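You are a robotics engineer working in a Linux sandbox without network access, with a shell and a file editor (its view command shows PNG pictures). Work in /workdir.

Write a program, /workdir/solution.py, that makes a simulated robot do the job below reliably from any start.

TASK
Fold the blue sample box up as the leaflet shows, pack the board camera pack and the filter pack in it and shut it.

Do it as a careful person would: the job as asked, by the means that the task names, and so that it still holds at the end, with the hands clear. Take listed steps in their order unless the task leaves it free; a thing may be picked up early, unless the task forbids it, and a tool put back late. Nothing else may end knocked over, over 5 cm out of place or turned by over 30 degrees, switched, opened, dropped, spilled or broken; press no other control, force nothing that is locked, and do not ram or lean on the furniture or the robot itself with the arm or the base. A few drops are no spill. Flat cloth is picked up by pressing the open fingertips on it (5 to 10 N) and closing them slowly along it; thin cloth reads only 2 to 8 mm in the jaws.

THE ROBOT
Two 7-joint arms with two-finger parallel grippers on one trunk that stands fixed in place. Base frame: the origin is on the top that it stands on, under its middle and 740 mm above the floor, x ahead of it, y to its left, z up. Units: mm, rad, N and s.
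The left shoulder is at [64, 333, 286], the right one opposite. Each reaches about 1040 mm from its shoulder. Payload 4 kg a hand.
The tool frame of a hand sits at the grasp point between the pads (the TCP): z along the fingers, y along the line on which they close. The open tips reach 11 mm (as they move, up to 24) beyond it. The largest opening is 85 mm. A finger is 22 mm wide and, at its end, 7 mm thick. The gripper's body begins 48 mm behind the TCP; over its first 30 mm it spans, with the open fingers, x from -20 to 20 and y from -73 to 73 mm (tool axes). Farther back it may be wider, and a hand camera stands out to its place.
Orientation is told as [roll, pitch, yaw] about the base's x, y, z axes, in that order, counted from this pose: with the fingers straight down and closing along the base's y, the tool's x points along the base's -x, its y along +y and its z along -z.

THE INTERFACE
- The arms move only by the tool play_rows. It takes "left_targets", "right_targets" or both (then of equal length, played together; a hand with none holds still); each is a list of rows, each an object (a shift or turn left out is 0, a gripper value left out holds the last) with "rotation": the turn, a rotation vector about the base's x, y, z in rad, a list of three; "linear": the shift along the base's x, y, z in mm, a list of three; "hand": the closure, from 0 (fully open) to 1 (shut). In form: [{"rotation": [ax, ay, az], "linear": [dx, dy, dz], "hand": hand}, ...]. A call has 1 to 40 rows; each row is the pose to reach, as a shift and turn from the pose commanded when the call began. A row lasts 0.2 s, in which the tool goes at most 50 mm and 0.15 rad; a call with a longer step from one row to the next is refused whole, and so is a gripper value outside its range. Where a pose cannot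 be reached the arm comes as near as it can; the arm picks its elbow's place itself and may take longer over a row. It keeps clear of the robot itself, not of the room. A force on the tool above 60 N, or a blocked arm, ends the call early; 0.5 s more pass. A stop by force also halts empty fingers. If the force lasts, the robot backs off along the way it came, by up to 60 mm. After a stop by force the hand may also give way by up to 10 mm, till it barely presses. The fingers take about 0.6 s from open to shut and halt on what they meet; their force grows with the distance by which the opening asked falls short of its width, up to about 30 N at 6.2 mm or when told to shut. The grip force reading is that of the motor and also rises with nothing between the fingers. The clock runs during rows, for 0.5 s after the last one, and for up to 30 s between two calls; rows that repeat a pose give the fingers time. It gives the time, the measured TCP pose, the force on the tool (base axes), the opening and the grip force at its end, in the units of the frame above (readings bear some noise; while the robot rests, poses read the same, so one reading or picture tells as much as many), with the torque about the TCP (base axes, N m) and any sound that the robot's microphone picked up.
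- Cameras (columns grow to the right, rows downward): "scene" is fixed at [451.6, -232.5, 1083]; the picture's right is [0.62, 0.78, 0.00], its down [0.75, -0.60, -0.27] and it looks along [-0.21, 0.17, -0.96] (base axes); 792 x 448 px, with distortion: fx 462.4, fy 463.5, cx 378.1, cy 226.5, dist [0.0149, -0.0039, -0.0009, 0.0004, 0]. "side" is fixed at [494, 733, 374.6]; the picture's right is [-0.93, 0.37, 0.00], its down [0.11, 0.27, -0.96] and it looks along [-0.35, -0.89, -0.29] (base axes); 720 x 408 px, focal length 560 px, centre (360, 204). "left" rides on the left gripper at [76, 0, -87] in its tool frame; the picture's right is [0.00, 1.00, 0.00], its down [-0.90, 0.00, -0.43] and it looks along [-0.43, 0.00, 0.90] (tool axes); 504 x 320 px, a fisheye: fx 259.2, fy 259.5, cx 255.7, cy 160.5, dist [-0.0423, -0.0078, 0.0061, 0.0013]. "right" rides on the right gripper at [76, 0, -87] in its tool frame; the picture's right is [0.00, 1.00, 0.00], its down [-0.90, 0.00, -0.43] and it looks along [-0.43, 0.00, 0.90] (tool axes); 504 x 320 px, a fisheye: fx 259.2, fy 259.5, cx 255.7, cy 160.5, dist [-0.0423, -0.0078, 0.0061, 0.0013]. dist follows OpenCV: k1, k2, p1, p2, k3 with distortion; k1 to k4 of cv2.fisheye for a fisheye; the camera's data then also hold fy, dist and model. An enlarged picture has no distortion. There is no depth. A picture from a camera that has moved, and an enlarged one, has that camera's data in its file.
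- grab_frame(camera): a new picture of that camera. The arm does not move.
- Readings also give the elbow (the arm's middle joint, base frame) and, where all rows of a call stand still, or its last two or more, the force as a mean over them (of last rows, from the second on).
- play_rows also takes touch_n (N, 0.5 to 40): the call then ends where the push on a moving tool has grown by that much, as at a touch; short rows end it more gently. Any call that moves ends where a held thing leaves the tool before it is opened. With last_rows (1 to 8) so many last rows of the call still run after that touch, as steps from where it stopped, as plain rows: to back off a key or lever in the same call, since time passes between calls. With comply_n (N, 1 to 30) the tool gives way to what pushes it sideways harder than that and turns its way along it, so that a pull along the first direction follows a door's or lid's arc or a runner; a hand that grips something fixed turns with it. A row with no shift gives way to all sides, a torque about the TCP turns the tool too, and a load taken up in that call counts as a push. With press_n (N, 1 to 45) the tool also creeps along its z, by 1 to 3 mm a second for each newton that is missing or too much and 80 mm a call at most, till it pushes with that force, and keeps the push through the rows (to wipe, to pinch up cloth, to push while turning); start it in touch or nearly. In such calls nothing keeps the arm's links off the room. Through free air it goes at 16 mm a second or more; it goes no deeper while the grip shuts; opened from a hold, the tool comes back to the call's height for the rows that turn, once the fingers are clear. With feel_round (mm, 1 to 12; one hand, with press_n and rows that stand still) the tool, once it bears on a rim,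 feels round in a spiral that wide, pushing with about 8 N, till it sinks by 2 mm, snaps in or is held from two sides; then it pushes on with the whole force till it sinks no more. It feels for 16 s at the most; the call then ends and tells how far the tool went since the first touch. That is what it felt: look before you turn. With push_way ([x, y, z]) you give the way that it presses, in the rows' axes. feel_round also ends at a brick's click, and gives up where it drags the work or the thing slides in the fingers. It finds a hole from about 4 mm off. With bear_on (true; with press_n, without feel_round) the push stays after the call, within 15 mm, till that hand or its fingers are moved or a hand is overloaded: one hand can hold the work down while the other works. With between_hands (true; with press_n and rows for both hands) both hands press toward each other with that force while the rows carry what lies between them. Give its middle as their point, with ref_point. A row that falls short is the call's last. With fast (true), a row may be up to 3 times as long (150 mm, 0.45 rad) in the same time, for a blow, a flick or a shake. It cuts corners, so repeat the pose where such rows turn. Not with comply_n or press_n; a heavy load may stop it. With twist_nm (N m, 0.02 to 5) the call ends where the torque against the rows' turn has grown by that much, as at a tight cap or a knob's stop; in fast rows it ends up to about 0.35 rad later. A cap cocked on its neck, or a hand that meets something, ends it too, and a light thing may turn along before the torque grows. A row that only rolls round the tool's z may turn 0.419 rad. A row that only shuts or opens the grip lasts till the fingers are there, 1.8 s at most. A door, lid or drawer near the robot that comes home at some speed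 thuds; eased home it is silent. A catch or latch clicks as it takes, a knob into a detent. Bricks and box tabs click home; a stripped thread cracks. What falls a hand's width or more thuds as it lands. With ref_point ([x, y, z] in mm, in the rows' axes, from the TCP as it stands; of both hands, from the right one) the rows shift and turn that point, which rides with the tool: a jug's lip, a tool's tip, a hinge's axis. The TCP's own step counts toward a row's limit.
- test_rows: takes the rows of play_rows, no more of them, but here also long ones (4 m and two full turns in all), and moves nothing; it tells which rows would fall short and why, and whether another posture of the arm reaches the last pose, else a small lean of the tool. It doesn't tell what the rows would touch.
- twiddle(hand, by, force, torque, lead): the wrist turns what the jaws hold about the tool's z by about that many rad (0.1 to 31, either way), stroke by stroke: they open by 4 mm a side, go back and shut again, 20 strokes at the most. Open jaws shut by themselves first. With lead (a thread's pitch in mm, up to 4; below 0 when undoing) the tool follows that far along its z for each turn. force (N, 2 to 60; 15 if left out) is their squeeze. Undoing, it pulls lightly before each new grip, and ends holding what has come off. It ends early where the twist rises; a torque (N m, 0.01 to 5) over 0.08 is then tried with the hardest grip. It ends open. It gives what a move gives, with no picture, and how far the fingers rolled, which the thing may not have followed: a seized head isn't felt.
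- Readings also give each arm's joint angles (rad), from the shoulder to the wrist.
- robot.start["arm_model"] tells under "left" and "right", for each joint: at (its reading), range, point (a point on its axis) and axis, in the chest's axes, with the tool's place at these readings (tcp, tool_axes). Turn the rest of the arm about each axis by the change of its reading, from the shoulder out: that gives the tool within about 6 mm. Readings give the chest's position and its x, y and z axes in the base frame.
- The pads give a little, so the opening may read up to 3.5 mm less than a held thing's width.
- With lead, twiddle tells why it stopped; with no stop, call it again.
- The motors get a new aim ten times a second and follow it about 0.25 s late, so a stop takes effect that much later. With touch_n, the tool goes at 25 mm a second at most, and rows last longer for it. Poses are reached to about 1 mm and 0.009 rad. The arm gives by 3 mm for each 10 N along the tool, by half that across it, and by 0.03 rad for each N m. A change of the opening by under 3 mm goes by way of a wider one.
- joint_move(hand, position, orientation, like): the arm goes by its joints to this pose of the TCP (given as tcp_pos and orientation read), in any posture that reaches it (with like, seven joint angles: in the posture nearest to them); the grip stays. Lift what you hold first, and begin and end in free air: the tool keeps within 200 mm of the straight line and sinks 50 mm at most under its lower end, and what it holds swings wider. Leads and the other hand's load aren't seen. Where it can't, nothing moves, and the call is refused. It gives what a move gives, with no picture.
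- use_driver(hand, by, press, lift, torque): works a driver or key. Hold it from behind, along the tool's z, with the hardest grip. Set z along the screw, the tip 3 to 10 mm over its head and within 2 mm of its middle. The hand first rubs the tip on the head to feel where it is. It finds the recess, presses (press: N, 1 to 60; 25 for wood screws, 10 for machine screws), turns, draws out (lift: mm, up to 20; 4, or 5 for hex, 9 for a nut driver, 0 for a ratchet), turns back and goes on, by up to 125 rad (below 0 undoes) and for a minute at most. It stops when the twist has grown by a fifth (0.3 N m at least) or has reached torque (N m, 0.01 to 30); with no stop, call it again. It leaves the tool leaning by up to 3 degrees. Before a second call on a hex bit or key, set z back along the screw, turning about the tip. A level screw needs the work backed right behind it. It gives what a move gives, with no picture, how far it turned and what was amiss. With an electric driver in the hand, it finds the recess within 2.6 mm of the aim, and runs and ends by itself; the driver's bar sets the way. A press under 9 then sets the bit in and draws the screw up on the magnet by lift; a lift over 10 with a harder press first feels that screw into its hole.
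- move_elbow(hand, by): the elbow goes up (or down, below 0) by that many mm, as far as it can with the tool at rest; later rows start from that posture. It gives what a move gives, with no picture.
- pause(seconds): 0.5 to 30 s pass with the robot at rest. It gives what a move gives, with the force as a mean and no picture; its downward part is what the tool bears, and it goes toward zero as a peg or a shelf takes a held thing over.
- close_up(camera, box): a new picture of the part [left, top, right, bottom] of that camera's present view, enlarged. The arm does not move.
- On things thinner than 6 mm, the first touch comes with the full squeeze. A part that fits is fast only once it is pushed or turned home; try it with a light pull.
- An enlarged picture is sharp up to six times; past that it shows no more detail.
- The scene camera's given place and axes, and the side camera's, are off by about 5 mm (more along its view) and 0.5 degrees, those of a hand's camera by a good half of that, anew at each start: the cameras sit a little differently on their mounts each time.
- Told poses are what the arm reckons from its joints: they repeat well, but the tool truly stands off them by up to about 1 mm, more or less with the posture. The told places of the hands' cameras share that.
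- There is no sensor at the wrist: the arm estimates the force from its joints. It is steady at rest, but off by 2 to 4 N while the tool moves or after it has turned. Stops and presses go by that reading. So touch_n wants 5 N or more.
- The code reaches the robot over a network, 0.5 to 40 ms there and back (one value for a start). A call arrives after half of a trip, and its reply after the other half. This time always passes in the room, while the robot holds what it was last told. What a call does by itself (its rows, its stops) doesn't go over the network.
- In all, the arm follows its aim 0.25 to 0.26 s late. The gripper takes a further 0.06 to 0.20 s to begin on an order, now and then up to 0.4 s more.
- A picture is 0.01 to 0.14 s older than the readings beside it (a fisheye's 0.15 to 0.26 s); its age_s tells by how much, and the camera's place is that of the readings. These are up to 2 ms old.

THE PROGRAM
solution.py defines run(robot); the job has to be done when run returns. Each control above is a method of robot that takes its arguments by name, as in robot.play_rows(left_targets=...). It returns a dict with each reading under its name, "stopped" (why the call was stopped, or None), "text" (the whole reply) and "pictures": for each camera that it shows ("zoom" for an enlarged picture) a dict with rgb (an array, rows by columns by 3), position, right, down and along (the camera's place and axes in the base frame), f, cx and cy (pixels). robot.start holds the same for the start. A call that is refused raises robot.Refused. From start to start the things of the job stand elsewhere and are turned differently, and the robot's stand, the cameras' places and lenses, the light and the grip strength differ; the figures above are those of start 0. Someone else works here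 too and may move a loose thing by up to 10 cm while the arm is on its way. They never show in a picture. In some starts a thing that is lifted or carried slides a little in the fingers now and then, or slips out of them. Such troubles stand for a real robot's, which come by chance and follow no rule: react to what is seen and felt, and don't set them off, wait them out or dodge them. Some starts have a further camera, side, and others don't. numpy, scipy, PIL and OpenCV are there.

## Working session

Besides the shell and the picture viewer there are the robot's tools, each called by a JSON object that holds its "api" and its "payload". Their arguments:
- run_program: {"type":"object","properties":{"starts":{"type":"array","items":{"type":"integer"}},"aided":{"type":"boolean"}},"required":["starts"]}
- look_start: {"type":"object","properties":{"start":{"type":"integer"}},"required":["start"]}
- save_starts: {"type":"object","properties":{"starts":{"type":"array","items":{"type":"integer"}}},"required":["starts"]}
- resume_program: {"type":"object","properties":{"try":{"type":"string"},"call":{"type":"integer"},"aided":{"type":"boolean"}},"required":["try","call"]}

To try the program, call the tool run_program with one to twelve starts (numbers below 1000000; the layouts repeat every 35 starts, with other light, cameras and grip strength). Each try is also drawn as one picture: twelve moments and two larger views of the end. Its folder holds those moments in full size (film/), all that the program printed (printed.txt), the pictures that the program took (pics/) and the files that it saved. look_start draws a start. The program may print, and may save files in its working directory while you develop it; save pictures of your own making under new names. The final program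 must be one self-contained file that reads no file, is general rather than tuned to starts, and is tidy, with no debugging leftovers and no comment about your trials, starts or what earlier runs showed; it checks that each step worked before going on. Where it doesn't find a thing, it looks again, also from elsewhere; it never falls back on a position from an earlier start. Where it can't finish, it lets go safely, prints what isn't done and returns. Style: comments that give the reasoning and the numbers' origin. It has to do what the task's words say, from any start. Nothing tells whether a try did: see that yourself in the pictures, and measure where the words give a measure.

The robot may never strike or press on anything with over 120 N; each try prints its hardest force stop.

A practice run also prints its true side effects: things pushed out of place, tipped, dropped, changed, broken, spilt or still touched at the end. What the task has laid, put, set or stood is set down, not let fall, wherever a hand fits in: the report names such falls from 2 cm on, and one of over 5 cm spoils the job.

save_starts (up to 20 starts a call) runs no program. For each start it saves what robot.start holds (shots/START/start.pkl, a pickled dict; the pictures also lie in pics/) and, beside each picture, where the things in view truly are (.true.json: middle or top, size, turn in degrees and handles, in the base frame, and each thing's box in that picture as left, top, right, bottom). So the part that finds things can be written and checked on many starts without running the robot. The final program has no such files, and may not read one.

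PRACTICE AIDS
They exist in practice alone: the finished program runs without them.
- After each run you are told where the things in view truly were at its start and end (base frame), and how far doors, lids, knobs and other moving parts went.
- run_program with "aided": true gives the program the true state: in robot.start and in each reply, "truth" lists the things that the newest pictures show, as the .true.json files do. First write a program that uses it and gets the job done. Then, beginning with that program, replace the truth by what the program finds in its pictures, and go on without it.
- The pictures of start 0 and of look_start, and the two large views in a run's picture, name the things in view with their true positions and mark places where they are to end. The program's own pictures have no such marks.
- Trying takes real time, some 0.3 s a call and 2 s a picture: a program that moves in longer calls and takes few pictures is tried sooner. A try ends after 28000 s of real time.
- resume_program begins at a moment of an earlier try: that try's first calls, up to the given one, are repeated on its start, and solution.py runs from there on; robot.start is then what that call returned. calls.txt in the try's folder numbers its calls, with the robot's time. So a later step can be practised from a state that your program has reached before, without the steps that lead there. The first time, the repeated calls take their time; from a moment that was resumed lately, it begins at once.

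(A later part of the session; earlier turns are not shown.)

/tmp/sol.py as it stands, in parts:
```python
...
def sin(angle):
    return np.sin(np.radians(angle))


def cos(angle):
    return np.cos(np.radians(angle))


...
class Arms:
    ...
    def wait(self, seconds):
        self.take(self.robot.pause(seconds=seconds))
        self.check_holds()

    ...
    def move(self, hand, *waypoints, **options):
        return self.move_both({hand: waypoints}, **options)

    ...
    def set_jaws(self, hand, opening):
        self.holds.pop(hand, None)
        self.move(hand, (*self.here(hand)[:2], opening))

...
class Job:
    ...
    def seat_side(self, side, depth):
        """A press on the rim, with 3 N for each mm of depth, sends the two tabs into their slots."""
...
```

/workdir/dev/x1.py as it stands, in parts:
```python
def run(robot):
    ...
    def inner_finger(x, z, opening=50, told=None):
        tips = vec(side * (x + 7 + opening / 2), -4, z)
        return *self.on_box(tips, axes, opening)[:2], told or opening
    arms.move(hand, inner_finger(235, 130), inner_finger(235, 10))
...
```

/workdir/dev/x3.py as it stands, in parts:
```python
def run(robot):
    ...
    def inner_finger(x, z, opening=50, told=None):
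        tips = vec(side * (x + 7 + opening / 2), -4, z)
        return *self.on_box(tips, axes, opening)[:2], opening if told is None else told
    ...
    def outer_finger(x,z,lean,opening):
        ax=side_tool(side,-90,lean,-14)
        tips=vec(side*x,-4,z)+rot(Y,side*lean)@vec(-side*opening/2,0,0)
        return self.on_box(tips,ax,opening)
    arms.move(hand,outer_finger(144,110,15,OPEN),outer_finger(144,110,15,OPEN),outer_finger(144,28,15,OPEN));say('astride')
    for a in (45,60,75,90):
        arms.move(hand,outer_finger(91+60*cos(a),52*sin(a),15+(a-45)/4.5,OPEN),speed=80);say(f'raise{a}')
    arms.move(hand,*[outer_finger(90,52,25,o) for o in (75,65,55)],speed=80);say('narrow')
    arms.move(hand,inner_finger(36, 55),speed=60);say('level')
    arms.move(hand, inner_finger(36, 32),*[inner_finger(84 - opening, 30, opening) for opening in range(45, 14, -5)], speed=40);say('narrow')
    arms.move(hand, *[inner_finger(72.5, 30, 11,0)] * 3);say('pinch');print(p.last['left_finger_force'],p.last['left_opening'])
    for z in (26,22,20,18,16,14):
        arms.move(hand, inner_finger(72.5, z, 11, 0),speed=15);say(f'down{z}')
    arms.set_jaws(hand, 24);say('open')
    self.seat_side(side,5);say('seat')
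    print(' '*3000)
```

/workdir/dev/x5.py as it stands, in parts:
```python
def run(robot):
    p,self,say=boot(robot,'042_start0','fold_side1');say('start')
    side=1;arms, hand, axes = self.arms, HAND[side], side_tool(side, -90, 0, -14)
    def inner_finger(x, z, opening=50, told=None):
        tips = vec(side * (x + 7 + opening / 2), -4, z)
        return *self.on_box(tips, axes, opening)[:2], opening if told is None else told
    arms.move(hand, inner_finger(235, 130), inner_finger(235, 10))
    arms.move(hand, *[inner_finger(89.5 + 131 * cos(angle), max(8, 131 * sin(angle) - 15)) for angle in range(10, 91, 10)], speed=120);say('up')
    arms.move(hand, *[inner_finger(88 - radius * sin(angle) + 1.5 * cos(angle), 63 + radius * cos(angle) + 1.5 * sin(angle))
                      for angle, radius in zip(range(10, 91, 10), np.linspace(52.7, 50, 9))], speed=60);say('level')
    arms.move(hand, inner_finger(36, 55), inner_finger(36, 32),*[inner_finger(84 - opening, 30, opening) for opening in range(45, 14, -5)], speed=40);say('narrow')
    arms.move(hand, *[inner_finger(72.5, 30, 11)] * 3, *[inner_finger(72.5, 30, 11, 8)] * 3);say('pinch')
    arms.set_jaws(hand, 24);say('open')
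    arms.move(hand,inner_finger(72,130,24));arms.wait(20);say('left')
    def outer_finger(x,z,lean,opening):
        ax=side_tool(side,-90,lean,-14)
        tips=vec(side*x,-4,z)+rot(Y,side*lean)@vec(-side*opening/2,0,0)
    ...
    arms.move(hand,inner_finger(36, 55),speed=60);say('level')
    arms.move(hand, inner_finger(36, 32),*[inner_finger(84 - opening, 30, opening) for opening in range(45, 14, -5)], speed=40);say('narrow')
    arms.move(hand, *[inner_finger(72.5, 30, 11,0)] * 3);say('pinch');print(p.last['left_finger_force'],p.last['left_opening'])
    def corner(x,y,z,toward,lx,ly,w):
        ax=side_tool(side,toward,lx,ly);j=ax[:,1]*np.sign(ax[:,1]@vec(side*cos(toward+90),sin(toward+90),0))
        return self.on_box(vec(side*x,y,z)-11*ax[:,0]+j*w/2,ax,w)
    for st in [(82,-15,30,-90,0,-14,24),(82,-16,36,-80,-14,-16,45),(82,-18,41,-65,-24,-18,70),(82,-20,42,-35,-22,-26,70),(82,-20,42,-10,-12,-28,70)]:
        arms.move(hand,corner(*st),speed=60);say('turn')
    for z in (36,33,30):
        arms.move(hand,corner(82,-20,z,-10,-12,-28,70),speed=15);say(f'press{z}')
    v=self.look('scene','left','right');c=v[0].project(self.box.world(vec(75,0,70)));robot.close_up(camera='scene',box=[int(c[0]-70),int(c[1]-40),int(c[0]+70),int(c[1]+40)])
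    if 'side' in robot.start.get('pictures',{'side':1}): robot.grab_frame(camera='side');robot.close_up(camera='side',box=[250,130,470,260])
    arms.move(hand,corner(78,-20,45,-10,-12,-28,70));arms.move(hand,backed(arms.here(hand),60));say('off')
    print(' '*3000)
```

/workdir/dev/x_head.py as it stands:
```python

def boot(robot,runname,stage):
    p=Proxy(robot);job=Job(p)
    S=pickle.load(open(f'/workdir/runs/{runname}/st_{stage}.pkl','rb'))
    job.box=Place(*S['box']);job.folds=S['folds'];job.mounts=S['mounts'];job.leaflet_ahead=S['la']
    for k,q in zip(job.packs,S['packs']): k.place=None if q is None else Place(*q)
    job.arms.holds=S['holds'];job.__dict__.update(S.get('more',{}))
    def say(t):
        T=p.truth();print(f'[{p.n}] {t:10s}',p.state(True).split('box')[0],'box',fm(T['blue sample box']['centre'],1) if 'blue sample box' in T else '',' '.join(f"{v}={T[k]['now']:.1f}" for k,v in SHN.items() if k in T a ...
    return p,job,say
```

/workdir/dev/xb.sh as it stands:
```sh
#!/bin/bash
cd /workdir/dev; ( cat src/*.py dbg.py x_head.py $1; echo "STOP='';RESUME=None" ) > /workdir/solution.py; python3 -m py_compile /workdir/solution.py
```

{"api": "resume_program", "payload": {"try": "042_start0", "call": 179, "aided": true}}

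```text
start 0: the program ran to its end; ended at 455 s after 32 calls; force stops 0; side effects: sample box front is still touched; picture: runs/047_start0/film.png
truly, at the start (base frame, mm): blue sample box middle [169.0, -107.0, 2.0], turned 96.0 degrees; board camera pack middle [215.0, -410.0, 10.0], turned -5.0 degrees; blue sample box inside top [165.0, -108.0, 3.0], turned 96.0 degrees; filter pack middle [93.0, 232.0, 9.0], turned -19.0 degrees; blue sample box front wall middle [253.0, -99.0, 2.0], turned to 0.0 degrees (shut 90.0, open 0.0); blue sample box right front ear middle [240.0, 9.0, 2.0], turned to -0.0 degrees (shut 90.0, open 0.0); blue sample box left front ear middle [262.0, -207.0, 2.0], turned to -0.0 degrees (shut 90.0, open 0.0); blue sample box right outer wall middle [157.0, 11.0, 2.0], turned to -0.0 degrees (shut 90.0, open 0.0); blue sample box left outer wall middle [181.0, -226.0, 2.0], turned to -0.0 degrees (shut 90.0, open 0.0); blue sample box right wall top middle [153.0, 45.0, 2.0], turned to 0.0 degrees (shut 90.0, open 0.0); blue sample box left wall top middle [184.0, -260.0, 2.0], turned to 0.0 degrees (shut 90.0, open 0.0); blue sample box right inner wall middle [150.0, 78.0, 2.0], turned to 0.0 degrees (shut 90.0, open 0.0); blue sample box left inner wall middle [188.0, -293.0, 2.0], turned to 0.0 degrees (shut 90.0, open 0.0); blue sample box back wall middle [85.0, -116.0, 2.0], turned to -0.0 degrees (shut 90.0, open 0.0); blue sample box right back ear middle [75.0, -8.0, 2.0], turned to 0.0 degrees (shut 90.0, open 0.0); blue sample box left back ear middle [97.0, -224.0, 2.0], turned to 0.0 degrees (shut 90.0, open 0.0)
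truly, at the end (base frame, mm): blue sample box middle [250.0, 2.0, 2.0], turned 90.0 degrees; board camera pack middle [215.0, -410.0, 10.0], turned -5.0 degrees; blue sample box inside top [246.0, 2.0, 3.0], turned 90.0 degrees; filter pack middle [243.0, 373.0, 9.0], turned 0.0 degrees; blue sample box left front ear middle [279.0, -85.0, 31.0], turned to 86.7 degrees (shut 90.0, open 0.0); blue sample box front wall middle [304.0, 1.0, 32.0], turned to 90.2 degrees (shut 90.0, open 0.0); blue sample box right inner wall middle [251.0, 100.0, 67.0], turned to 68.0 degrees (shut 90.0, open 0.0); blue sample box left back ear middle [214.0, -86.0, 34.0], turned to 82.1 degrees (shut 90.0, open 0.0); blue sample box left outer wall middle [249.0, -117.0, 2.0], turned to 0.7 degrees (shut 90.0, open 0.0); blue sample box right front ear middle [281.0, 88.0, 31.0], turned to 87.1 degrees (shut 90.0, open 0.0); blue sample box right lid wing middle [181.0, 102.0, 114.0], turned to 1.3 degrees (shut 90.0, open 0.0); blue sample box right wall top middle [251.0, 128.0, 53.0], turned to 39.4 degrees (shut 90.0, open 0.0); blue sample box lid middle [179.0, 2.0, 114.0], turned to 0.3 degrees (shut 90.0, open 0.0); blue sample box right back ear middle [216.0, 90.0, 34.0], turned to 81.9 degrees (shut 90.0, open 0.0); blue sample box right outer wall middle [251.0, 109.0, 26.0], turned to 51.6 degrees (shut 90.0, open 0.0); blue sample box left wall top middle [249.0, -151.0, 2.0], turned to -0.1 degrees (shut 90.0, open 0.0)
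truly, parts that move: blue sample box front wall turns from 90 (shut) to 0 (open) degrees: 0 at the start, 0 to 90.4 on the way, 90.2 at the end; blue sample box right front ear turns from 90 (shut) to 0 (open) degrees: -0 at the start, -0 to 90 on the way, 87.1 at the end; blue sample box left front ear turns from 90 (shut) to 0 (open) degrees: -0 at the start, -0 to 86.7 on the way, 86.7 at the end; blue sample box right outer wall turns from 90 (shut) to 0 (open) degrees: -0 at the start, -0 to 90.4 on the way, 51.6 at the end; blue sample box left outer wall turns from 90 (shut) to 0 (open) degrees: -0 at the start, -0 to 0.8 on the way, 0.7 at the end; blue sample box right wall top turns from 90 (shut) to 0 (open) degrees: 0 at the start, 0 to 70.4 on the way, 39.4 at the end; blue sample box left wall top turns from 90 (shut) to 0 (open) degrees: 0 at the start, -0.2 to 0 on the way, -0.1 at the end; blue sample box right inner wall turns from 90 (shut) to 0 (open) degrees: 0 at the start, 0 to 116.1 on the way, 68 at the end
```

```bash
cd /workdir/dev; grep -v '^ *$' ../runs/047_start0/printed.txt | cut -c1-180 | tail -12; ls ../runs/047_start0/pics
```

```text
[17] narrow     t=443 L(260 84 53) F(-1 -1 1) o14 R(303 -55 58) F(-0 0 2) o3  box (250.0 2.0 2.0) B=81.4 rfe=89.5 rbe=89.5 ro=89.8 rt=62.7 ri=109.4 lo=0.7 lt=-0.1
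[18] pinch      t=444 L(259 86 53) F(-3 -1 0) o9 R(304 -55 58) F(0 -0 1) o3  box (250.0 2.0 2.0) B=81.5 rfe=89.7 rbe=89.7 ro=90.2 rt=65.0 ri=114.8 lo=0.7 lt=-0.1
29.4 9.3
[19] turn       t=445 L(260 94 56) F(-1 -5 -1) o24 R(303 -54 58) F(-1 3 0) o3  box (250.0 4.0 3.0) B=81.5 rfe=89.5 rbe=89.5 ro=90.0 rt=64.3 ri=113.1 lo=0.7 lt=-0.1
[20] turn       t=446 L(258 96 65) F(-2 -5 1) o46 R(304 -54 58) F(-0 2 1) o3  box (251.0 3.0 2.0) B=81.5 rfe=89.6 rbe=89.6 ro=90.0 rt=61.2 ri=115.0 lo=0.7 lt=-0.1
[21] turn       t=448 L(250 98 73) F(1 -3 -2) o70 R(303 -54 58) F(0 4 1) o3  box (250.0 4.0 3.0) B=81.5 rfe=89.5 rbe=89.4 ro=89.8 rt=58.0 ri=113.8 lo=0.7 lt=-0.1
[22] turn       t=449 L(245 85 74) F(-2 -2 -1) o70 R(304 -54 58) F(0 3 0) o3  box (251.0 4.0 2.0) B=81.5 rfe=89.5 rbe=89.5 ro=90.0 rt=58.8 ri=115.4 lo=0.7
[23] turn       t=450 L(244 73 72) F(-4 -1 -1) o70 R(303 -54 58) F(0 3 1) o3  box (251.0 3.0 2.0) B=81.5 rfe=89.6 rbe=89.6 ro=90.1 rt=60.3 ri=116.1 lo=0.7
[24] press36    t=451 L(245 74 68) F(-3 -0 5) o70 R(303 -55 58) F(-1 4 2) o3  box (251.0 3.0 2.0) B=81.5 rfe=89.7 rbe=89.7 ro=90.1 rt=63.9 ri=114.8 lo=0.7
[25] press33    t=452 L(245 74 67) F(-4 -0 12) o70 R(303 -55 58) F(-1 4 2) o3  box (251.0 3.0 2.0) B=81.5 rfe=89.6 rbe=89.7 ro=90.1 rt=63.9 ri=114.5 lo=0.7
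[26] press30    t=452 L(245 74 66) F(-5 1 17) o70 R(303 -55 58) F(-0 4 2) o3  box (251.0 3.0 2.0) B=81.5 rfe=89.6 rbe=89.6 ro=90.1 rt=64.0 ri=114.2 lo=0.7
[31] off        t=455 L(272 59 127) F(-2 0 -1) o70 R(303 -55 58) F(-0 1 4) o3  box (250.0 2.0 2.0) rfe=87.1 rbe=81.9 ro=51.6 rt=39.4 ri=68.0 lo=0.7 lt=-0.1
244_scene.json
244_scene.png
245_left.json
245_left.png
246_right.json
246_right.png
247_zoom.json
247_zoom.png
```

```bash
cd /workdir/dev; python3 - <<'E'
from PIL import Image
d='../runs/047_start0/pics/'
a=Image.open(d+'245_left.png').resize((1008,640));b=Image.open(d+'246_right.png').resize((1008,640));c=Image.open(d+'247_zoom.png')
im=Image.new('RGB',(2016,1100));im.paste(a,(0,0));im.paste(b,(1008,0));im.paste(c,(0,640));im=im.point(lambda v:min(255,int(255*(v/255)**.7)));im.save('a.png')
E
```

```text
(no output)
```

View /workdir/dev/a.png

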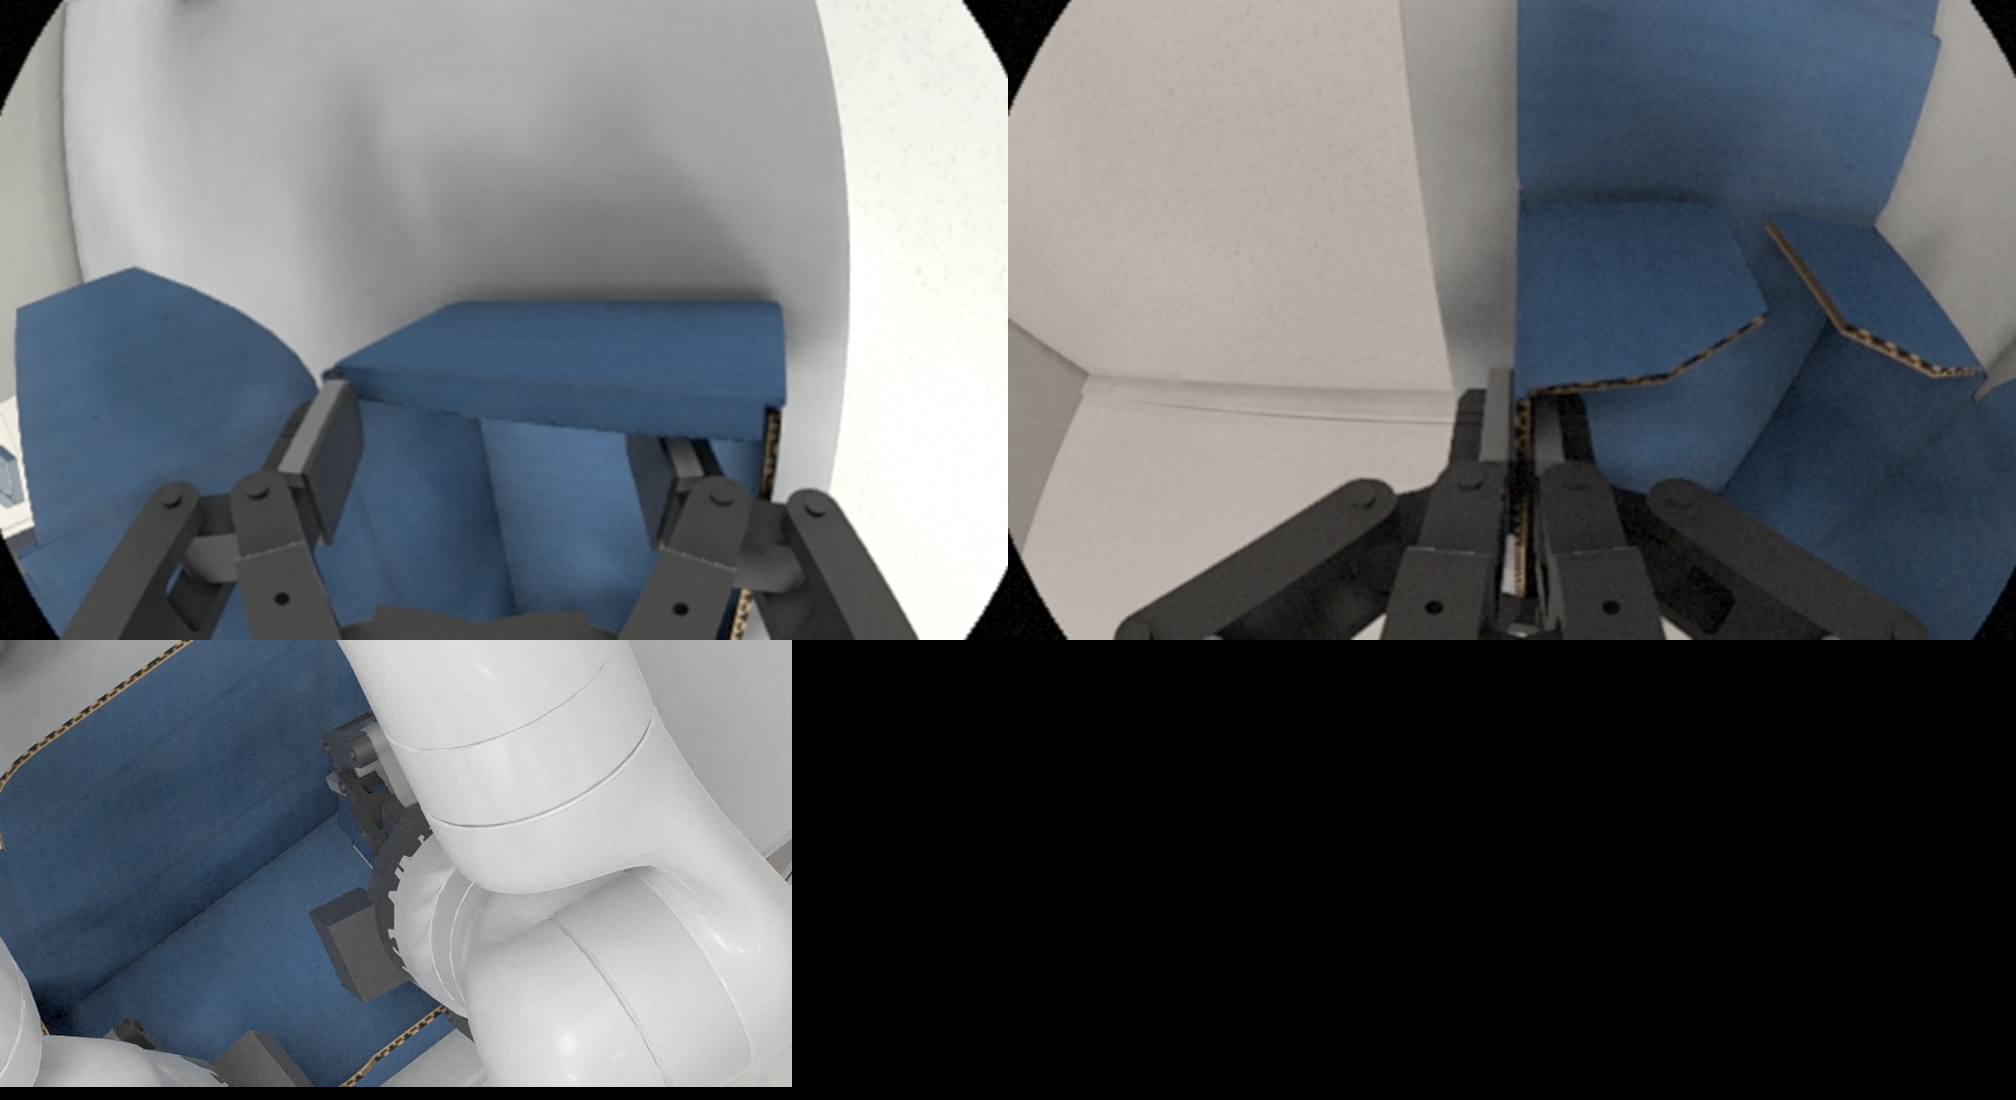

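```bash
cd /workdir/dev; python3 - <<'E'
s=open('x3.py').read()
i=s.index("    arms.move(hand,inner_finger(36, 55),speed=60);say('level')")
s=s[:i]+'''    arms.move(hand,inner_finger(36, 57),speed=60);say('level')
    arms.move(hand,*[inner_finger(83.5 - opening, 57, opening) for opening in (44,38,32,26,20,16)], speed=40);say('narrow')
    for z in (52,47):
        arms.move(hand,inner_finger(67.5,z,16),speed=20);say(f'wipe{z}')
    arms.wait(4);say('held')
    for z in (40,34):
        arms.move(hand,inner_finger(67.5,z,16),speed=20);say(f'wipe{z}')
    arms.move(hand, *[inner_finger(72.5, 30, 11,7)] * 3);say('pinch');print(p.last['left_finger_force'],p.last['left_opening'])
    for z in (26,22,18,14):
        arms.move(hand, inner_finger(72.5, z, 11, 7),speed=15);say(f'down{z}')
    arms.set_jaws(hand, 24);say('open')
    self.seat_side(side,5);say('seat')
    print(' '*3000)
'''
open('x6.py','w').write(s)
E
./xb.sh x6.py
```

```text
(no output)
```

{"api": "resume_program", "payload": {"try": "042_start0", "call": 179, "aided": true}}

```text
start 0: the program ran to its end; ended at 463 s after 32 calls; force stops 0; side effects: sample box front is still touched; picture: runs/048_start0/film.png
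truly, at the start (base frame, mm): blue sample box middle [169.0, -107.0, 2.0], turned 96.0 degrees; board camera pack middle [215.0, -410.0, 10.0], turned -5.0 degrees; blue sample box inside top [165.0, -108.0, 3.0], turned 96.0 degrees; filter pack middle [93.0, 232.0, 9.0], turned -19.0 degrees; blue sample box front wall middle [253.0, -99.0, 2.0], turned to 0.0 degrees (shut 90.0, open 0.0); blue sample box right front ear middle [240.0, 9.0, 2.0], turned to -0.0 degrees (shut 90.0, open 0.0); blue sample box left front ear middle [262.0, -207.0, 2.0], turned to -0.0 degrees (shut 90.0, open 0.0); blue sample box right outer wall middle [157.0, 11.0, 2.0], turned to -0.0 degrees (shut 90.0, open 0.0); blue sample box left outer wall middle [181.0, -226.0, 2.0], turned to -0.0 degrees (shut 90.0, open 0.0); blue sample box right wall top middle [153.0, 45.0, 2.0], turned to 0.0 degrees (shut 90.0, open 0.0); blue sample box left wall top middle [184.0, -260.0, 2.0], turned to 0.0 degrees (shut 90.0, open 0.0); blue sample box right inner wall middle [150.0, 78.0, 2.0], turned to 0.0 degrees (shut 90.0, open 0.0); blue sample box left inner wall middle [188.0, -293.0, 2.0], turned to 0.0 degrees (shut 90.0, open 0.0); blue sample box back wall middle [85.0, -116.0, 2.0], turned to -0.0 degrees (shut 90.0, open 0.0); blue sample box right back ear middle [75.0, -8.0, 2.0], turned to 0.0 degrees (shut 90.0, open 0.0); blue sample box left back ear middle [97.0, -224.0, 2.0], turned to 0.0 degrees (shut 90.0, open 0.0)
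truly, at the end (base frame, mm): blue sample box middle [250.0, 1.0, 2.0], turned 90.0 degrees; board camera pack middle [215.0, -410.0, 10.0], turned -5.0 degrees; blue sample box inside top [246.0, 1.0, 3.0], turned 90.0 degrees; filter pack middle [243.0, 373.0, 9.0], turned 0.0 degrees; blue sample box left front ear middle [280.0, -85.0, 31.0], turned to 86.6 degrees (shut 90.0, open 0.0); blue sample box right inner wall middle [251.0, 101.0, 69.0], turned to 64.5 degrees (shut 90.0, open 0.0); blue sample box front wall middle [304.0, 1.0, 32.0], turned to 90.3 degrees (shut 90.0, open 0.0); blue sample box right lid wing middle [183.0, 101.0, 115.0], turned to 1.3 degrees (shut 90.0, open 0.0); blue sample box right wall top middle [251.0, 128.0, 53.0], turned to 39.6 degrees (shut 90.0, open 0.0); blue sample box right front ear middle [281.0, 87.0, 31.0], turned to 87.1 degrees (shut 90.0, open 0.0); blue sample box right back ear middle [216.0, 90.0, 34.0], turned to 81.4 degrees (shut 90.0, open 0.0); blue sample box right outer wall middle [251.0, 109.0, 26.0], turned to 50.3 degrees (shut 90.0, open 0.0); blue sample box left back ear middle [215.0, -87.0, 34.0], turned to 82.1 degrees (shut 90.0, open 0.0); blue sample box left outer wall middle [249.0, -118.0, 2.0], turned to 0.7 degrees (shut 90.0, open 0.0); blue sample box lid middle [181.0, 1.0, 114.0], turned to 0.4 degrees (shut 90.0, open 0.0); blue sample box left wall top middle [249.0, -151.0, 2.0], turned to -0.0 degrees (shut 90.0, open 0.0)
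truly, parts that move: blue sample box front wall turns from 90 (shut) to 0 (open) degrees: 0 at the start, 0 to 90.5 on the way, 90.3 at the end; blue sample box right front ear turns from 90 (shut) to 0 (open) degrees: -0 at the start, -0 to 89.9 on the way, 87.1 at the end; blue sample box left front ear turns from 90 (shut) to 0 (open) degrees: -0 at the start, -0 to 86.7 on the way, 86.6 at the end; blue sample box right outer wall turns from 90 (shut) to 0 (open) degrees: -0 at the start, -0 to 90.4 on the way, 50.3 at the end; blue sample box left outer wall turns from 90 (shut) to 0 (open) degrees: -0 at the start, -0 to 1 on the way, 0.7 at the end; blue sample box right wall top turns from 90 (shut) to 0 (open) degrees: 0 at the start, 0 to 73.4 on the way, 39.6 at the end; blue sample box left wall top turns from 90 (shut) to 0 (open) degrees: 0 at the start, -0.2 to 0 on the way, -0 at the end; blue sample box right inner wall turns from 90 (shut) to 0 (open) degrees: 0 at the start, 0 to 111.5 on the way, 64.5 at the end
```

```bash
cd /workdir/dev; grep -v '^ *$' ../runs/048_start0/printed.txt | cut -c1-180 | tail -22
```

```text
[9] astride    t=434 L(256 108 49) F(-1 -2 0) o85 R(303 -56 58) F(-1 0 3) o3  box (250.0 2.0 2.0) B=82.4 rfe=87.1 rbe=81.9 ro=49.9 rt=39.6 ri=60.0 lo=0.9 lt=-0.0
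[10] raise45    t=435 L(256 98 58) F(-1 -2 1) o85 R(303 -56 58) F(-1 0 4) o3  box (250.0 2.0 2.0) B=82.4 rfe=87.1 rbe=81.9 ro=49.9 rt=39.6 ri=59.6 lo=0.9 lt=-0.0
[11] raise60    t=436 L(257 86 68) F(-1 -1 -0) o85 R(303 -56 58) F(-0 0 3) o3  box (250.0 2.0 2.0) B=82.4 rfe=87.1 rbe=81.9 ro=54.3 rt=39.5 ri=59.6 lo=0.9
[12] raise75    t=436 L(256 74 76) F(-2 0 2) o85 R(303 -56 58) F(-0 1 3) o3  box (250.0 2.0 2.0) B=81.6 rfe=88.0 rbe=84.6 ro=68.3 rt=39.4 ri=59.5 lo=0.9
[13] raise90    t=437 L(257 60 80) F(-1 1 4) o85 R(303 -56 58) F(0 -0 4) o3  box (250.0 1.0 2.0) B=81.5 rfe=89.2 rbe=88.6 ro=85.8 rt=39.3 ri=59.4 lo=0.9
[14] narrow     t=438 L(258 76 81) F(-1 -2 4) o55 R(303 -56 58) F(0 -1 3) o3  box (250.0 1.0 2.0) B=81.5 rfe=89.2 rbe=88.7 ro=86.2 rt=39.3 ri=59.4 lo=0.9
[15] level      t=440 L(259 70 77) F(-3 -0 3) o50 R(303 -56 58) F(0 0 4) o3  box (250.0 1.0 2.0) B=81.5 rfe=89.2 rbe=88.5 ro=85.5 rt=44.8 ri=68.0 lo=0.9
[16] narrow     t=441 L(260 84 80) F(-2 -2 2) o18 R(304 -56 58) F(-1 0 3) o3  box (250.0 2.0 2.0) B=81.5 rfe=89.3 rbe=89.0 ro=87.8 rt=53.6 ri=93.1 lo=0.9
   [17] >> stopped in row 2 (left hand): the held thing left the tool; the commanded pose is now the measured one
[18] wipe52     t=443 L(260 84 77) F(-0 -2 5) o17 R(303 -56 58) F(-1 1 3) o3  box (250.0 1.0 2.0) B=81.5 rfe=89.4 rbe=89.3 ro=89.1 rt=59.7 ri=92.5 lo=0.9
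[19] wipe47     t=444 L(260 83 71) F(-2 -2 4) o17 R(303 -56 58) F(-1 1 1) o3  box (250.0 1.0 2.0) B=81.6 rfe=89.5 rbe=89.5 ro=89.7 rt=65.6 ri=93.6 lo=0.9
[20] held       t=449 L(260 83 71) F(-2 -2 2) o17 R(303 -56 58) F(-0 1 2) o3  box (250.0 1.0 2.0) B=81.6 rfe=89.5 rbe=89.4 ro=89.3 rt=65.5 ri=93.6 lo=0.9
[21] wipe40     t=450 L(259 83 65) F(-2 -2 5) o17 R(303 -56 58) F(-1 1 1) o3  box (250.0 1.0 2.0) B=81.6 rfe=89.4 rbe=89.3 ro=89.0 rt=66.9 ri=97.6 lo=0.8 lt=-0.0
[22] wipe34     t=450 L(260 83 59) F(-2 -2 4) o16 R(303 -56 58) F(-0 1 1) o3  box (250.0 1.0 2.0) B=81.6 rfe=89.4 rbe=89.3 ro=89.1 rt=67.6 ri=99.9 lo=0.8 lt=-0.0
[23] pinch      t=452 L(260 86 56) F(-0 -0 10) o10 R(303 -56 58) F(-1 -1 0) o3  box (250.0 1.0 2.0) B=81.9 rfe=89.6 rbe=89.6 ro=90.0 rt=68.5 ri=111.5 lo=0.8 lt=-0.0
8.0 9.6
[24] down26     t=453 L(260 86 54) F(-1 0 14) o9 R(303 -56 58) F(0 -1 1) o3  box (250.0 1.0 2.0) B=81.9 rfe=89.8 rbe=89.8 ro=90.2 rt=68.6 ri=111.4 lo=0.8 lt=-0.0
[25] down22     t=454 L(260 85 50) F(-0 0 14) o10 R(303 -56 58) F(-0 -1 0) o3  box (250.0 1.0 2.0) B=82.1 rfe=89.8 rbe=89.8 ro=90.3 rt=69.4 ri=110.6 lo=0.8 lt=-0.0
[26] down18     t=455 L(260 86 46) F(-1 1 14) o10 R(303 -56 58) F(-1 -1 1) o3  box (250.0 1.0 2.0) B=82.1 rfe=89.7 rbe=89.7 ro=90.2 rt=70.1 ri=110.0 lo=0.8 lt=-0.0
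[27] down14     t=456 L(260 86 42) F(-1 1 14) o9 R(303 -56 58) F(-0 -1 1) o3  box (250.0 1.0 2.0) B=82.2 rfe=89.8 rbe=89.9 ro=90.3 rt=70.7 ri=109.4 lo=0.8 lt=-0.0
[28] open       t=458 L(259 86 42) F(1 -2 2) o24 R(303 -55 57) F(-3 2 1) o3  box (250.0 2.0 2.0) B=82.2 rfe=89.4 rbe=89.4 ro=89.3 rt=65.2 ri=104.9 lo=0.8 lt=-0.0
[32] seat       t=463 L(254 84 115) F(0 -0 -1) o0 R(304 -56 58) F(-0 2 3) o3  box (250.0 1.0 2.0) rfe=87.1 rbe=81.4 ro=50.3 rt=39.6 ri=64.5 lo=0.7 lt=-0.0
```

```bash
cd /workdir/dev; python3 - <<'E'
s=open('x5.py').read()
i=s.index("    v=self.look");j=s.index("    arms.move(hand,corner(78,")
s=(s[:i]+s[j:]).replace("(36,33,30)","(33,28,25,22,19,16)")
open('x7.py','w').write(s)
s=open('x1.py').read()
i=s.index("    arms.move(hand, *[inner_finger(88 - radius")
s=s[:i].replace("told or opening","opening if told is None else told")+'''    for angle,radius in ((10,52),(20,52),(30,50),(40,42),(50,30),(60,22),(70,18),(80,17),(90,17),(105,17),(120,17)):
        arms.move(hand,inner_finger(88 - radius * sin(angle) + 1.5 * cos(angle)-(3.5 if angle>80 else 0), 63 + radius * cos(angle) + 1.5 * sin(angle),50 if angle<60 else 24),speed=60);say(f'a{angle}')
    arms.wait(4);say('held')
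    for z in (47,40,34):
        arms.move(hand,inner_finger(65.5,z,18),speed=20);say(f'wipe{z}')
    arms.move(hand, *[inner_finger(72.5, 30, 11,7)] * 3);say('pinch');print(p.last['left_finger_force'],p.last['left_opening'])
    for z in (26,22,18):
        arms.move(hand, inner_finger(72.5, z, 11, 7),speed=15);say(f'down{z}')
    arms.set_jaws(hand, 24);say('open')
    self.seat_side(side,5);say('seat')
    print(' '*3000)
'''
open('x8.py','w').write(s)
E
./xb.sh x7.py
```

```text
(no output)
```

{"api": "resume_program", "payload": {"try": "042_start0", "call": 179, "aided": true}}

```text
start 0: the program ran to its end; ended at 456 s after 30 calls; force stops 0; side effects: sample box front is still touched; picture: runs/049_start0/film.png
truly, at the start (base frame, mm): blue sample box middle [169.0, -107.0, 2.0], turned 96.0 degrees; board camera pack middle [215.0, -410.0, 10.0], turned -5.0 degrees; blue sample box inside top [165.0, -108.0, 3.0], turned 96.0 degrees; filter pack middle [93.0, 232.0, 9.0], turned -19.0 degrees; blue sample box front wall middle [253.0, -99.0, 2.0], turned to 0.0 degrees (shut 90.0, open 0.0); blue sample box right front ear middle [240.0, 9.0, 2.0], turned to -0.0 degrees (shut 90.0, open 0.0); blue sample box left front ear middle [262.0, -207.0, 2.0], turned to -0.0 degrees (shut 90.0, open 0.0); blue sample box right outer wall middle [157.0, 11.0, 2.0], turned to -0.0 degrees (shut 90.0, open 0.0); blue sample box left outer wall middle [181.0, -226.0, 2.0], turned to -0.0 degrees (shut 90.0, open 0.0); blue sample box right wall top middle [153.0, 45.0, 2.0], turned to 0.0 degrees (shut 90.0, open 0.0); blue sample box left wall top middle [184.0, -260.0, 2.0], turned to 0.0 degrees (shut 90.0, open 0.0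); blue sample box right inner wall middle [150.0, 78.0, 2.0], turned to 0.0 degrees (shut 90.0, open 0.0); blue sample box left inner wall middle [188.0, -293.0, 2.0], turned to 0.0 degrees (shut 90.0, open 0.0); blue sample box back wall middle [85.0, -116.0, 2.0], turned to -0.0 degrees (shut 90.0, open 0.0); blue sample box right back ear middle [75.0, -8.0, 2.0], turned to 0.0 degrees (shut 90.0, open 0.0); blue sample box left back ear middle [97.0, -224.0, 2.0], turned to 0.0 degrees (shut 90.0, open 0.0)
truly, at the end (base frame, mm): blue sample box middle [250.0, 2.0, 2.0], turned 89.0 degrees; board camera pack middle [215.0, -410.0, 10.0], turned -5.0 degrees; blue sample box inside top [246.0, 2.0, 4.0], turned 89.0 degrees; filter pack middle [243.0, 373.0, 9.0], turned 0.0 degrees; blue sample box left front ear middle [280.0, -85.0, 31.0], turned to 86.6 degrees (shut 90.0, open 0.0); blue sample box front wall middle [304.0, 1.0, 32.0], turned to 90.2 degrees (shut 90.0, open 0.0); blue sample box right inner wall middle [251.0, 99.0, 67.0], turned to 68.8 degrees (shut 90.0, open 0.0); blue sample box left back ear middle [215.0, -86.0, 34.0], turned to 82.1 degrees (shut 90.0, open 0.0); blue sample box right front ear middle [281.0, 87.0, 32.0], turned to 87.1 degrees (shut 90.0, open 0.0); blue sample box left outer wall middle [249.0, -117.0, 2.0], turned to 0.7 degrees (shut 90.0, open 0.0); blue sample box right lid wing middle [182.0, 101.0, 115.0], turned to 1.3 degrees (shut 90.0, open 0.0); blue sample box right wall top middle [251.0, 127.0, 54.0], turned to 39.8 degrees (shut 90.0, open 0.0); blue sample box lid middle [180.0, 2.0, 114.0], turned to 0.4 degrees (shut 90.0, open 0.0); blue sample box right back ear middle [216.0, 90.0, 35.0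], turned to 82.0 degrees (shut 90.0, open 0.0); blue sample box right outer wall middle [251.0, 109.0, 27.0], turned to 51.7 degrees (shut 90.0, open 0.0); blue sample box left wall top middle [249.0, -151.0, 2.0], turned to 0.0 degrees (shut 90.0, open 0.0)
truly, parts that move: blue sample box front wall turns from 90 (shut) to 0 (open) degrees: 0 at the start, 0 to 90.3 on the way, 90.2 at the end; blue sample box right front ear turns from 90 (shut) to 0 (open) degrees: -0 at the start, -0 to 89.9 on the way, 87.1 at the end; blue sample box left front ear turns from 90 (shut) to 0 (open) degrees: -0 at the start, -0 to 86.7 on the way, 86.6 at the end; blue sample box right outer wall turns from 90 (shut) to 0 (open) degrees: -0 at the start, -0 to 90.4 on the way, 51.7 at the end; blue sample box left outer wall turns from 90 (shut) to 0 (open) degrees: -0 at the start, -0 to 0.9 on the way, 0.7 at the end; blue sample box right wall top turns from 90 (shut) to 0 (open) degrees: 0 at the start, 0 to 76.8 on the way, 39.8 at the end; blue sample box left wall top turns from 90 (shut) to 0 (open) degrees: 0 at the start, -0.2 to 0 on the way, 0 at the end; blue sample box right inner wall turns from 90 (shut) to 0 (open) degrees: 0 at the start, 0 to 117.5 on the way, 68.8 at the end
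```

```bash
cd /workdir/dev; grep -v '^ *$' ../runs/049_start0/printed.txt | cut -c1-180 | tail -12; ./xb.sh x8.py
```

```text
[18] turn       t=445 L(260 95 55) F(-1 -5 1) o24 R(304 -55 58) F(-1 3 -0) o3  box (251.0 3.0 2.0) B=81.7 rfe=89.6 rbe=89.6 ro=90.1 rt=66.1 ri=113.3 lo=0.8 lt=0.0
[19] turn       t=446 L(257 97 65) F(-0 -4 0) o45 R(304 -55 58) F(0 4 1) o3  box (251.0 3.0 3.0) B=81.7 rfe=89.8 rbe=89.8 ro=90.3 rt=63.3 ri=116.3 lo=0.8 lt=0.0
[20] turn       t=447 L(249 99 72) F(-2 -3 -1) o70 R(304 -54 58) F(0 4 -0) o3  box (251.0 3.0 2.0) B=81.6 rfe=89.7 rbe=89.7 ro=90.1 rt=59.9 ri=116.7 lo=0.8 lt=0.0
[21] turn       t=449 L(245 86 73) F(-3 -2 -1) o70 R(304 -55 58) F(-1 4 1) o3  box (252.0 4.0 2.0) B=81.6 rfe=89.7 rbe=89.7 ro=90.2 rt=60.7 ri=116.8 lo=0.8
[22] turn       t=450 L(244 74 71) F(-3 -3 -2) o70 R(304 -55 58) F(-0 3 0) o3  box (251.0 3.0 2.0) B=81.6 rfe=89.8 rbe=89.8 ro=90.3 rt=61.8 ri=117.5 lo=0.8
[23] press33    t=451 L(245 74 67) F(-4 -3 10) o70 R(304 -55 58) F(-1 5 2) o3  box (251.0 3.0 2.0) B=81.6 rfe=89.7 rbe=89.8 ro=90.2 rt=63.1 ri=116.1 lo=0.8
[24] press28    t=452 L(245 74 66) F(-4 -0 20) o70 R(304 -55 58) F(-0 4 3) o3  box (251.0 3.0 2.0) B=81.6 rfe=89.7 rbe=89.7 ro=90.2 rt=63.2 ri=115.6 lo=0.7
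[25] press25    t=453 L(245 74 65) F(-6 2 25) o70 R(304 -55 58) F(0 5 2) o3  box (251.0 3.0 2.0) B=81.6 rfe=89.7 rbe=89.7 ro=90.1 rt=63.2 ri=115.1 lo=0.7
[26] press22    t=453 L(245 74 65) F(-7 2 33) o70 R(304 -55 58) F(0 4 2) o3  box (251.0 3.0 2.0) B=81.6 rfe=89.6 rbe=89.6 ro=90.0 rt=65.5 ri=112.7 lo=0.7
[27] press19    t=454 L(245 74 64) F(-8 3 39) o70 R(305 -55 57) F(1 5 3) o3  box (251.0 3.0 2.0) B=81.6 rfe=89.5 rbe=89.5 ro=90.0 rt=66.6 ri=111.5 lo=0.7
[28] press16    t=455 L(245 74 64) F(-9 4 48) o70 R(305 -55 57) F(2 5 3) o3  box (251.0 3.0 2.0) B=81.7 rfe=89.5 rbe=89.5 ro=90.0 rt=68.0 ri=110.0 lo=0.7
[30] off        t=456 L(273 62 128) F(-1 -2 0) o70 R(304 -56 58) F(0 2 2) o3  box (250.0 2.0 2.0) rfe=87.1 rbe=82.0 ro=51.7 rt=39.8 ri=68.8 lo=0.7 lt=0.0
```

{"api": "resume_program", "payload": {"try": "042_start0", "call": 179, "aided": true}}

```text
start 0: the program ran to its end; ended at 436 s after 27 calls; force stops 0; side effects: sample box front is still touched; sample box right inner is still touched; picture: runs/050_start0/film.png
truly, at the start (base frame, mm): blue sample box middle [169.0, -107.0, 2.0], turned 96.0 degrees; board camera pack middle [215.0, -410.0, 10.0], turned -5.0 degrees; blue sample box inside top [165.0, -108.0, 3.0], turned 96.0 degrees; filter pack middle [93.0, 232.0, 9.0], turned -19.0 degrees; blue sample box front wall middle [253.0, -99.0, 2.0], turned to 0.0 degrees (shut 90.0, open 0.0); blue sample box right front ear middle [240.0, 9.0, 2.0], turned to -0.0 degrees (shut 90.0, open 0.0); blue sample box left front ear middle [262.0, -207.0, 2.0], turned to -0.0 degrees (shut 90.0, open 0.0); blue sample box right outer wall middle [157.0, 11.0, 2.0], turned to -0.0 degrees (shut 90.0, open 0.0); blue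 sample box left outer wall middle [181.0, -226.0, 2.0], turned to -0.0 degrees (shut 90.0, open 0.0); blue sample box right wall top middle [153.0, 45.0, 2.0], turned to 0.0 degrees (shut 90.0, open 0.0); blue sample box left wall top middle [184.0, -260.0, 2.0], turned to 0.0 degrees (shut 90.0, open 0.0); blue sample box right inner wall middle [150.0, 78.0, 2.0], turned to 0.0 degrees (shut 90.0, open 0.0); blue sample box left inner wall middle [188.0, -293.0, 2.0], turned to 0.0 degrees (shut 90.0, open 0.0); blue sample box back wall middle [85.0, -116.0, 2.0], turned to -0.0 degrees (shut 90.0, open 0.0); blue sample box right back ear middle [75.0, -8.0, 2.0], turned to 0.0 degrees (shut 90.0, open 0.0); blue sample box left back ear middle [97.0, -224.0, 2.0], turned to 0.0 degrees (shut 90.0, open 0.0)
truly, at the end (base frame, mm): blue sample box middle [249.0, 2.0, 2.0], turned 90.0 degrees; board camera pack middle [215.0, -410.0, 10.0], turned -5.0 degrees; blue sample box inside top [245.0, 2.0, 3.0], turned 90.0 degrees; filter pack middle [243.0, 373.0, 9.0], turned 0.0 degrees; blue sample box right inner wall middle [250.0, 98.0, 75.0], turned to 23.8 degrees (shut 90.0, open 0.0); blue sample box left front ear middle [279.0, -85.0, 31.0], turned to 86.7 degrees (shut 90.0, open 0.0); blue sample box front wall middle [303.0, 1.0, 32.0], turned to 90.1 degrees (shut 90.0, open 0.0); blue sample box right lid wing middle [185.0, 101.0, 115.0], turned to 1.3 degrees (shut 90.0, open 0.0); blue sample box right wall top middle [250.0, 124.0, 54.0], turned to 66.1 degrees (shut 90.0, open 0.0); blue sample box right front ear middle [280.0, 87.0, 31.0], turned to 87.1 degrees (shut 90.0, open 0.0); blue sample box right back ear middle [217.0, 90.0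, 33.0], turned to 82.5 degrees (shut 90.0, open 0.0); blue sample box right outer wall middle [250.0, 108.0, 27.0], turned to 54.3 degrees (shut 90.0, open 0.0); blue sample box left back ear middle [215.0, -86.0, 33.0], turned to 82.2 degrees (shut 90.0, open 0.0); blue sample box left outer wall middle [249.0, -118.0, 2.0], turned to 0.4 degrees (shut 90.0, open 0.0); blue sample box lid middle [184.0, 2.0, 114.0], turned to 0.5 degrees (shut 90.0, open 0.0); blue sample box left wall top middle [248.0, -151.0, 2.0], turned to -0.2 degrees (shut 90.0, open 0.0)
truly, parts that move: blue sample box front wall turns from 90 (shut) to 0 (open) degrees: 0 at the start, 0 to 90.6 on the way, 90.1 at the end; blue sample box right front ear turns from 90 (shut) to 0 (open) degrees: -0 at the start, -0 to 91.6 on the way, 87.1 at the end; blue sample box left front ear turns from 90 (shut) to 0 (open) degrees: -0 at the start, -0 to 86.7 on the way, 86.7 at the end; blue sample box right outer wall turns from 90 (shut) to 0 (open) degrees: -0 at the start, -0 to 90.5 on the way, 54.3 at the end; blue sample box left outer wall turns from 90 (shut) to 0 (open) degrees: -0 at the start, -0 to 0.5 on the way, 0.4 at the end; blue sample box right wall top turns from 90 (shut) to 0 (open) degrees: 0 at the start, 0 to 98.3 on the way, 66.1 at the end; blue sample box left wall top turns from 90 (shut) to 0 (open) degrees: 0 at the start, -0.2 to 0 on the way, -0.2 at the end; blue sample box right inner wall turns from 90 (shut) to 0 (open) degrees: 0 at the start, 0 to 43.1 on the way, 23.8 at the end
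```

```bash
cd /workdir/dev; grep -v '^ *$' ../runs/050_start0/printed.txt | cut -c1-180 | tail -28
```

```text
[0] start      t=396 L(360 419 245) F(-2 -0 -0) o84 R(303 -55 58) F(-0 1 0) o3  box (250.0 2.0 2.0) B=82.8 rfe=86.5 rbe=81.4 ro=21.6 lo=0.5 lt=-0.2 li=0.1
[2] up         t=402 L(258 123 136) F(1 -0 3) o50 R(303 -55 58) F(-0 -0 -0) o3  box (250.0 2.0 2.0) B=81.4 rfe=89.2 rbe=88.5 ro=85.5 rt=7.7 ri=6.9 lo=0.5 lt=-0.2
[3] a10        t=403 L(259 115 135) F(0 0 3) o50 R(304 -55 58) F(-0 1 -1) o3  box (250.0 2.0 2.0) B=81.4 rfe=89.5 rbe=89.5 ro=89.7 rt=7.6 ri=6.9 lo=0.5 lt=-0.2
[4] a20        t=403 L(259 106 133) F(-1 2 1) o49 R(304 -56 58) F(-1 0 -0) o3  box (250.0 2.0 2.0) B=81.4 rfe=90.0 rbe=90.1 ro=90.4 rt=11.7 ri=10.4 lo=0.5 lt=-0.2
[5] a30        t=404 L(259 98 128) F(-2 2 2) o50 R(304 -56 58) F(-1 1 2) o3  box (250.0 1.0 2.0) rfe=90.0 rbe=90.2 ro=90.4 rt=18.1 ri=13.8 lo=0.5 lt=-0.2
[6] a40        t=405 L(259 97 117) F(-3 1 3) o50 R(303 -56 58) F(-0 1 2) o3  box (250.0 1.0 2.0) rfe=90.0 rbe=90.1 ro=90.4 rt=26.7 ri=12.9 lo=0.4 lt=-0.2
[7] a50        t=406 L(259 100 105) F(-2 0 5) o50 R(303 -56 58) F(-1 1 2) o3  box (250.0 1.0 2.0) rfe=90.0 rbe=90.0 ro=90.4 rt=37.9 ri=11.3 lo=0.4 lt=-0.2
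[8] a60        t=407 L(259 91 100) F(-2 1 7) o24 R(303 -56 58) F(-1 1 1) o3  box (250.0 1.0 2.0) rfe=90.0 rbe=90.1 ro=90.4 rt=42.2 ri=8.5 lo=0.4 lt=-0.2
[9] a70        t=408 L(260 92 96) F(-1 -2 8) o24 R(303 -56 58) F(-1 0 -0) o3  box (250.0 1.0 2.0) rfe=90.0 rbe=90.0 ro=90.4 rt=49.5 ri=7.7 lo=0.4 lt=-0.2
[10] a80        t=408 L(260 92 94) F(-2 -2 9) o24 R(303 -56 58) F(-1 0 0) o3  box (250.0 1.0 2.0) rfe=90.0 rbe=90.0 ro=90.4 rt=61.5 ri=7.7 lo=0.4 lt=-0.2
[11] a90        t=409 L(260 88 91) F(-1 -1 11) o25 R(303 -56 58) F(-1 0 0) o3  box (250.0 1.0 2.0) rfe=89.9 rbe=89.9 ro=90.3 rt=68.8 ri=7.7 lo=0.4 lt=-0.2
[12] a105       t=410 L(260 86 89) F(-2 -5 16) o26 R(303 -56 58) F(-1 0 0) o3  box (250.0 1.0 2.0) B=81.8 rfe=89.7 rbe=89.7 ro=90.2 rt=74.5 ri=9.4 lo=0.4
[13] a120       t=411 L(260 85 85) F(-3 -10 17) o27 R(303 -55 58) F(-0 3 1) o3  box (250.0 3.0 2.0) B=82.5 rfe=89.5 rbe=89.3 ro=89.4 rt=84.9 ri=11.6 lo=0.4
[14] held       t=416 L(260 86 84) F(-3 -7 13) o27 R(303 -54 57) F(-1 4 0) o3  box (250.0 3.0 2.0) B=84.0 rfe=89.3 rbe=88.9 ro=87.0 rt=92.8 ri=9.0 lo=0.4
[15] wipe47     t=417 L(260 82 83) F(-3 2 36) o23 R(303 -55 57) F(-2 3 1) o3  box (250.0 3.0 2.0) B=84.8 rfe=89.6 rbe=94.7 ro=90.0 rt=94.5 ri=14.7 lo=0.4
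[16] wipe40     t=418 L(260 81 81) F(-5 2 48) o26 R(303 -55 57) F(-2 4 -0) o3  box (250.0 3.0 2.0) B=85.4 rfe=91.6 rbe=95.1 ro=90.5 rt=96.1 ri=27.3 lo=0.4
[17] wipe34     t=419 L(257 79 64) F(-7 -10 20) o40 R(304 -54 58) F(-1 5 1) o3  box (251.0 3.0 2.0) B=86.0 rfe=89.4 rbe=89.4 ro=88.6 rt=98.3 ri=43.1 lo=0.4
[18] pinch      t=420 L(258 81 60) F(-6 -14 14) o44 R(305 -53 58) F(1 8 -0) o3  box (253.0 5.0 2.0) B=86.1 rfe=89.4 rbe=89.3 ro=88.6 rt=98.1 ri=42.5 lo=0.4
14.9 43.7
[19] down26     t=422 L(258 81 54) F(-7 -13 12) o45 R(305 -52 58) F(2 10 -1) o3  box (253.0 6.0 2.0) B=86.1 rfe=89.4 rbe=89.3 ro=88.5 rt=98.0 ri=41.8 lo=0.4
[20] down22     t=423 L(258 81 50) F(-5 -12 10) o47 R(305 -52 58) F(2 11 -2) o3  box (254.0 7.0 2.0) B=86.1 rfe=89.4 rbe=89.3 ro=88.5 rt=97.9 ri=40.6 lo=0.4
[21] down18     t=423 L(258 83 44) F(-2 -8 9) o48 R(306 -52 58) F(2 10 -2) o3  box (254.0 7.0 2.0) B=86.1 rfe=89.4 rbe=89.3 ro=88.3 rt=97.5 ri=33.7 lo=0.4
[22] open       t=430 L(256 81 45) F(-0 0 1) o44 R(304 -55 58) F(2 2 -0) o3  box (252.0 3.0 2.0) B=86.1 rfe=89.4 rbe=89.2 ro=88.1 rt=96.7 ri=28.1 lo=0.4
   [23] >> stopped in row 3 (left hand): the held thing left the tool; the commanded pose is now the measured one
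[27] seat       t=436 L(256 82 117) F(-2 -0 1) o0 R(303 -56 58) F(0 0 1) o3  box (249.0 2.0 2.0) rfe=87.1 rbe=82.5 ro=54.3 rt=66.1 ri=23.8 lo=0.4 lt=-0.2
```

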